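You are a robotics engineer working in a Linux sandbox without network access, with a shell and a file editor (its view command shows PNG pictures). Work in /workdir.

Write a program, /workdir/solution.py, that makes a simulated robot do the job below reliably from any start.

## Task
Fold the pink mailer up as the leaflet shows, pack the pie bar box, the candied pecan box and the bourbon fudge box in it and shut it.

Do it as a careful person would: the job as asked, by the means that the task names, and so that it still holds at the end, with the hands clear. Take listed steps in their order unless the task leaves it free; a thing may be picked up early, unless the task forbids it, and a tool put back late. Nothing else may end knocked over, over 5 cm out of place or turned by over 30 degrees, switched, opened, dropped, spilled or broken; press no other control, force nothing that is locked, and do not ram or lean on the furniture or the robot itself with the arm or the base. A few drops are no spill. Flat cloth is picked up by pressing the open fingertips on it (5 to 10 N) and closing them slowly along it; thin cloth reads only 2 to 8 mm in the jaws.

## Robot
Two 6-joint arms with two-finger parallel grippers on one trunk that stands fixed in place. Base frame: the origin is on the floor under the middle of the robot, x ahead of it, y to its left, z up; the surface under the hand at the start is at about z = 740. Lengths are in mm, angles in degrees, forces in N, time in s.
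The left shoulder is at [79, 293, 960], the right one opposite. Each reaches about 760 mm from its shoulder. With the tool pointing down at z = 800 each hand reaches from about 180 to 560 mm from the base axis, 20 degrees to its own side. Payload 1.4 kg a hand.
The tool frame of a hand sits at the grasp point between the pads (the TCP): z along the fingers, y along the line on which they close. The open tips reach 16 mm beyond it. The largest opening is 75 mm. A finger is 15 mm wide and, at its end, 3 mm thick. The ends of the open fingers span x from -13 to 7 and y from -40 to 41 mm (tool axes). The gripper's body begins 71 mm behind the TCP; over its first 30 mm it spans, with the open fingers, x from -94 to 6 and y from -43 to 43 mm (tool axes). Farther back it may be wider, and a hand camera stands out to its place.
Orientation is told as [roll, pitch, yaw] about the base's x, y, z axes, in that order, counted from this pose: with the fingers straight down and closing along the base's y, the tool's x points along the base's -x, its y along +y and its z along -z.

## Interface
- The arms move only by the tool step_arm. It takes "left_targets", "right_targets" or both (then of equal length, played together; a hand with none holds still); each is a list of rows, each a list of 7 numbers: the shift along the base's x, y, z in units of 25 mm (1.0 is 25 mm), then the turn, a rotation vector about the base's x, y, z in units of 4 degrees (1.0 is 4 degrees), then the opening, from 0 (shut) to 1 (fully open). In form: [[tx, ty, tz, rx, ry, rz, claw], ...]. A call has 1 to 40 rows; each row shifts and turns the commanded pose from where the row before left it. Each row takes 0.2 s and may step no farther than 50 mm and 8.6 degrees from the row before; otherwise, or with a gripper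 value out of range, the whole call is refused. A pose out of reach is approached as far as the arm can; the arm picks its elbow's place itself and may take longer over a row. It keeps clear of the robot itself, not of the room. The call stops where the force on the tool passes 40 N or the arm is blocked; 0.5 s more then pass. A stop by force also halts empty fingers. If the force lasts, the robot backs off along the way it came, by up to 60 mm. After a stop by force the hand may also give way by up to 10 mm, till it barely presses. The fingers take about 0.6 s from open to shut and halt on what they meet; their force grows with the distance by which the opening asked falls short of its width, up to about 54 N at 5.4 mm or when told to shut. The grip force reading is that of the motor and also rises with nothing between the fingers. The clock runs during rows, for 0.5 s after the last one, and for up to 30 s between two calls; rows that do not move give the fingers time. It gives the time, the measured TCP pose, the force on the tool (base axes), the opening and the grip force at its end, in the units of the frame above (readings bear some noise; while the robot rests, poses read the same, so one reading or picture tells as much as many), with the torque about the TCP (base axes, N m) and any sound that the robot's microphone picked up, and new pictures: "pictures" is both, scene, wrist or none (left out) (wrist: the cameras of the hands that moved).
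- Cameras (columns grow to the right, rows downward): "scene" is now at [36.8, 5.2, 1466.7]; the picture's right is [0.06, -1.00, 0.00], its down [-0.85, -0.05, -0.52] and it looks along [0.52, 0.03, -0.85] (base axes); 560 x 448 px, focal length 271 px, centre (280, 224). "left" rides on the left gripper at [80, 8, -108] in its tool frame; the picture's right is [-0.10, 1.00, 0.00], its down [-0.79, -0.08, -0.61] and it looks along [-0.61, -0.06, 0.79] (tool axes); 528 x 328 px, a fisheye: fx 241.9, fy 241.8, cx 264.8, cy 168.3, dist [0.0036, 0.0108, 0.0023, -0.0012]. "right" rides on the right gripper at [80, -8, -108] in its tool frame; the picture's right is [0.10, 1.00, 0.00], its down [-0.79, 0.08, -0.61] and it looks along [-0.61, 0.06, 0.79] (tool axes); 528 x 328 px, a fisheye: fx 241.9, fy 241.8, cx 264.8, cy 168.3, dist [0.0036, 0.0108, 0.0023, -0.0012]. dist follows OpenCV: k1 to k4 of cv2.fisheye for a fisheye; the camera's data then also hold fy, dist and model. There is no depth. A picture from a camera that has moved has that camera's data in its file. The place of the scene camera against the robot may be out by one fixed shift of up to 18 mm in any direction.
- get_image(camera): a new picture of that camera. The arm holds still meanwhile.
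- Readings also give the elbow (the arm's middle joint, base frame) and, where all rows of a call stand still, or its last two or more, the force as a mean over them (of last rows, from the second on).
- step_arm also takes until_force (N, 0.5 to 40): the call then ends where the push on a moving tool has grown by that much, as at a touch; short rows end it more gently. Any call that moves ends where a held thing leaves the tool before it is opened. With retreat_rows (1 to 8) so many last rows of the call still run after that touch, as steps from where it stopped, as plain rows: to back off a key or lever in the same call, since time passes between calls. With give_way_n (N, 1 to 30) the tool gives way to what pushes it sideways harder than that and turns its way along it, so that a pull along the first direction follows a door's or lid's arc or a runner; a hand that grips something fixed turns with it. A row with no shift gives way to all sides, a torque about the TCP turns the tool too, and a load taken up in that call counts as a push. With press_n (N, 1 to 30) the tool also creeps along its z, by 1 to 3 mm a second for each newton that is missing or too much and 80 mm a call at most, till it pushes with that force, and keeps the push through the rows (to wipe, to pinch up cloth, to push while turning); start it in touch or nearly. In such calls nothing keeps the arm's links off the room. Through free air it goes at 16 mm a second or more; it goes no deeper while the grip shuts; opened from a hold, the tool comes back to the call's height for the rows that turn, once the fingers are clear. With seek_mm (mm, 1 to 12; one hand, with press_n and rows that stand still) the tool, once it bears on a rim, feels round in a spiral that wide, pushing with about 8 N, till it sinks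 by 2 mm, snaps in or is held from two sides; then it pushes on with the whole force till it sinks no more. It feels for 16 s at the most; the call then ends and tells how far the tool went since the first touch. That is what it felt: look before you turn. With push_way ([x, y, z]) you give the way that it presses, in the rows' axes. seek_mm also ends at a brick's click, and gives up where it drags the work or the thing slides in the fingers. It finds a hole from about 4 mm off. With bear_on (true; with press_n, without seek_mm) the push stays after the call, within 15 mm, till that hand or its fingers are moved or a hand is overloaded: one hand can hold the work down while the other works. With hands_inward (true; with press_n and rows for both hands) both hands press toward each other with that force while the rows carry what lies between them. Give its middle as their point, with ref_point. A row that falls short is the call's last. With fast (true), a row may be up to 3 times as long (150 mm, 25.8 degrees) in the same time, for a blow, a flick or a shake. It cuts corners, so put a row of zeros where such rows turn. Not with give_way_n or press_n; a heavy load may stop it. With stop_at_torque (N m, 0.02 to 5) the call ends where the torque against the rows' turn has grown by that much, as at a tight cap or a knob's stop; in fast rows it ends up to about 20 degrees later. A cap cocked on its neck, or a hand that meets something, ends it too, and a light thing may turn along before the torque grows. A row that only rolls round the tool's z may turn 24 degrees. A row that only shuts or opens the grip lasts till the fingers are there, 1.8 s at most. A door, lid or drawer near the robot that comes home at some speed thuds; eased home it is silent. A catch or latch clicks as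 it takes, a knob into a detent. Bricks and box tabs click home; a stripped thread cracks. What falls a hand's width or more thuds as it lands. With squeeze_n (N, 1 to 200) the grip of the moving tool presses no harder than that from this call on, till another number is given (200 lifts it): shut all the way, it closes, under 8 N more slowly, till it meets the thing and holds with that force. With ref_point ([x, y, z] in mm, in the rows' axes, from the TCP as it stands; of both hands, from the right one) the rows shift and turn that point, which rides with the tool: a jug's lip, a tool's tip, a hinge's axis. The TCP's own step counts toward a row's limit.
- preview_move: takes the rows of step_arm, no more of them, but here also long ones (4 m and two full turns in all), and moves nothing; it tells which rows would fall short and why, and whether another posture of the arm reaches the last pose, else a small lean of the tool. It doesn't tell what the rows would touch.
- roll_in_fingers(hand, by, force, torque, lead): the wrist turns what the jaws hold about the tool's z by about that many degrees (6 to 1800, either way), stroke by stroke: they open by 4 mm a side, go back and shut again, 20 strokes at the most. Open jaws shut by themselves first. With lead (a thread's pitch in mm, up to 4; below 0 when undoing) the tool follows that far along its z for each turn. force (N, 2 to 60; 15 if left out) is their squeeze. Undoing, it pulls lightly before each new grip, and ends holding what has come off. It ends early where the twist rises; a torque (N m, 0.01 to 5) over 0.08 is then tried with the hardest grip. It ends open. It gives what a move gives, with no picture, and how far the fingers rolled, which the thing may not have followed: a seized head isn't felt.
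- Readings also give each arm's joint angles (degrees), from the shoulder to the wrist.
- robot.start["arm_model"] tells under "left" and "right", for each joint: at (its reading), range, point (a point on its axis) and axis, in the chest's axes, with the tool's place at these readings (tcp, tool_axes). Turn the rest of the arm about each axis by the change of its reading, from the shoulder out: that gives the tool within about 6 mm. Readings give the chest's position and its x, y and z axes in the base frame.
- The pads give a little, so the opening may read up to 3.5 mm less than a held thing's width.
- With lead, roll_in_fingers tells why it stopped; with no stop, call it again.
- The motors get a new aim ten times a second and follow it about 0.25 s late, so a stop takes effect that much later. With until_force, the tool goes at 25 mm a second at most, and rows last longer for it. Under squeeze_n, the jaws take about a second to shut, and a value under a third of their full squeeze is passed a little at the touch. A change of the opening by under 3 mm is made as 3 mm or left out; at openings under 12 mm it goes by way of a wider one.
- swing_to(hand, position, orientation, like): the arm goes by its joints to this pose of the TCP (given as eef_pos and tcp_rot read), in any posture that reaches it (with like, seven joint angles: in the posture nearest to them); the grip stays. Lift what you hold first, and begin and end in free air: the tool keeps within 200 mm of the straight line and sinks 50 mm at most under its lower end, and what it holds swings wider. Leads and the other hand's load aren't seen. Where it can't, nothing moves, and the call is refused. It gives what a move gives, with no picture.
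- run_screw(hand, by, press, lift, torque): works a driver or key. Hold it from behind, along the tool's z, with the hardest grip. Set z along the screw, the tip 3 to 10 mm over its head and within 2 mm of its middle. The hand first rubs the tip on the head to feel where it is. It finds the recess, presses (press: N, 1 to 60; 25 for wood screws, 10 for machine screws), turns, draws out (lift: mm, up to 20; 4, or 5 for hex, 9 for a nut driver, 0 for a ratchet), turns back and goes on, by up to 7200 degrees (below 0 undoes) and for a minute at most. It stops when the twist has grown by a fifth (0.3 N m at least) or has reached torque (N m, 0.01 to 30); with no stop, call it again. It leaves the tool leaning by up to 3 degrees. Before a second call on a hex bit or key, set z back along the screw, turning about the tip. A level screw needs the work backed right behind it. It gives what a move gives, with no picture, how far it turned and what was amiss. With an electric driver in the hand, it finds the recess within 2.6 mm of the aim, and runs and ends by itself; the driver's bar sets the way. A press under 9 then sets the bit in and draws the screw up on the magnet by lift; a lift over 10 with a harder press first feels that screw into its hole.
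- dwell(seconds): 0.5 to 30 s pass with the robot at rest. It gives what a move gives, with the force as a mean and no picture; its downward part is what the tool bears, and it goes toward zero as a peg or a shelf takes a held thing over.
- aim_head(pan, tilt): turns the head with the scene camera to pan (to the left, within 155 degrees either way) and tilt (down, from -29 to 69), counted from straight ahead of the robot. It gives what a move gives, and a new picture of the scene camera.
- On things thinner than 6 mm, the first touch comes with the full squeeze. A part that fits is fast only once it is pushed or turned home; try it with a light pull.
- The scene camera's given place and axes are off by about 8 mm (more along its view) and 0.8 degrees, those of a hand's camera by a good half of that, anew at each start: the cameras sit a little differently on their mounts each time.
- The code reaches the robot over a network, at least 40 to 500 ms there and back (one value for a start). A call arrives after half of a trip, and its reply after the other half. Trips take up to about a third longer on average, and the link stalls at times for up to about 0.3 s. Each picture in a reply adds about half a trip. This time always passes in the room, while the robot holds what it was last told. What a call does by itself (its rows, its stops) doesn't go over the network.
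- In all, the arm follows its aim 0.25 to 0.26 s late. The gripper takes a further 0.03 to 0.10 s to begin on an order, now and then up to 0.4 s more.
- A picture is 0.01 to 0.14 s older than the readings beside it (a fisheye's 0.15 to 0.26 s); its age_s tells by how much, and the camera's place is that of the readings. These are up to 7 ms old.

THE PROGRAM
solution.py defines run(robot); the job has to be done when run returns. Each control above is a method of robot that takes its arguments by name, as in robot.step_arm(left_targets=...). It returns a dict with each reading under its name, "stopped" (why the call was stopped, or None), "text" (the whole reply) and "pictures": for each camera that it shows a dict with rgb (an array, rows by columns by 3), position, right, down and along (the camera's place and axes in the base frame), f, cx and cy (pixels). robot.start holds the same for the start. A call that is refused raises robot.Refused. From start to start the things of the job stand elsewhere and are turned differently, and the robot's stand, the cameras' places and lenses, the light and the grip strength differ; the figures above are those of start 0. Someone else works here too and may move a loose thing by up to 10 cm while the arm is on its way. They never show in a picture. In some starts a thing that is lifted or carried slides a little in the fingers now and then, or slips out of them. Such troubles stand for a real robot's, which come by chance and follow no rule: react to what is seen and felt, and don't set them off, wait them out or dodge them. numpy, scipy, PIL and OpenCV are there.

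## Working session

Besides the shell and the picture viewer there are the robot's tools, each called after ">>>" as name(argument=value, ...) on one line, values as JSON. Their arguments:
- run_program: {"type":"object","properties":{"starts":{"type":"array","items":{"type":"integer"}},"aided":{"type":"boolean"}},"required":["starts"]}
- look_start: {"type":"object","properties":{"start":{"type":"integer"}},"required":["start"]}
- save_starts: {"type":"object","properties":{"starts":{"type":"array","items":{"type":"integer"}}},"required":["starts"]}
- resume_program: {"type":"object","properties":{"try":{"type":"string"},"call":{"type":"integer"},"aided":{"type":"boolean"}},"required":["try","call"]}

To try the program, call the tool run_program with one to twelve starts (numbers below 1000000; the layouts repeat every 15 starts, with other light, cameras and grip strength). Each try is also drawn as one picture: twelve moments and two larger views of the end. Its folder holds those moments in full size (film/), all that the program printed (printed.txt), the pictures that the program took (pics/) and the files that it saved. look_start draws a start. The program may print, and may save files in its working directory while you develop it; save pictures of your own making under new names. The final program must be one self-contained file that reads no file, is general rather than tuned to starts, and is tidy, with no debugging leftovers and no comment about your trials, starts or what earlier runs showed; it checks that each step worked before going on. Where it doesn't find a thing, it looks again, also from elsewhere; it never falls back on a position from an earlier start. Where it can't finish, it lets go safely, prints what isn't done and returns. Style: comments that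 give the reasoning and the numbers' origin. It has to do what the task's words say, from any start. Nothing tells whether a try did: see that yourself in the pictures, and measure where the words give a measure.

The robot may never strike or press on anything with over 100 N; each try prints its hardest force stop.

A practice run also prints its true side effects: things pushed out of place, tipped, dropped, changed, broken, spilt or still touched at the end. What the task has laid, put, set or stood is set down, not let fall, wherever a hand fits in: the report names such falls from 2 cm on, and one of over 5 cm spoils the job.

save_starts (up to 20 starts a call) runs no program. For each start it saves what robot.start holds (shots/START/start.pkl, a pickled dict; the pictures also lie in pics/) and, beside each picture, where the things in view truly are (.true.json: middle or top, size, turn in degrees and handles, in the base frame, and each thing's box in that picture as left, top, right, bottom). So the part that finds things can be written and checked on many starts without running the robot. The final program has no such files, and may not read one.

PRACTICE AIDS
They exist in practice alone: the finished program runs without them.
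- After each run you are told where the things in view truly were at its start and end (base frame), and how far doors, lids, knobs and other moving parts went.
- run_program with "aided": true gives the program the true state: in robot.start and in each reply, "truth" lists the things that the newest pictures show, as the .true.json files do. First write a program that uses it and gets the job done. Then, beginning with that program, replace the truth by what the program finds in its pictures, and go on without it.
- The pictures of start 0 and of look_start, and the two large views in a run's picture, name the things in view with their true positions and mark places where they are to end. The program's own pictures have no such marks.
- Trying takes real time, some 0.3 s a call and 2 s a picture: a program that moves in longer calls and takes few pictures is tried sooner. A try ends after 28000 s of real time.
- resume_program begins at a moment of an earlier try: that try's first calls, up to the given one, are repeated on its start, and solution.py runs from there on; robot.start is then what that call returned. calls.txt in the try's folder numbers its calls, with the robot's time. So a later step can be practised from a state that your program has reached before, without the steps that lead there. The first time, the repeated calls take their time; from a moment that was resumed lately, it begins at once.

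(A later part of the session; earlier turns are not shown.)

```bash
cd /workdir && cmp solution.py final_111.py && echo identical && python3 -m py_compile solution.py && echo compiles && wc -l solution.py && awk 'length>120' solution.py | wc -l && grep -nE "open\(|pickle|np\.load|np\.save|imwrite|imread|truth|^import|^from" solution.py; grep -niE "start [0-9]+|run [0-9]{2,}|trial|debug|TODO" solution.py | head
```

```text
identical
compiles
1783 solution.py
0
14:import collections
15:import contextlib
16:import copy
17:import re
19:import cv2
20:import numpy as np
21:from scipy.spatial.transform import Rotation
466:            trials = [x + sign * size * d for d in np.diag(steps) for sign in (1, -1)]
467:            scores = [score(t) for t in trials]
470:            x, best = trials[int(np.argmax(scores))], max(scores)
494:        trials = [box.but(**{name: a}) for a in (box[name], *np.arange(low, 125, 7.))]
496:            trials += [trial.but(lid=box['lid'] + box['back'] - trial['back']) for trial in trials[1:]]
497:        scores = [overlap(views, trial) - .6 * abs(trial.state - expected.state).sum() for trial in trials]
498:        box.state = trials[int(np.argmax(scores))].state
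```

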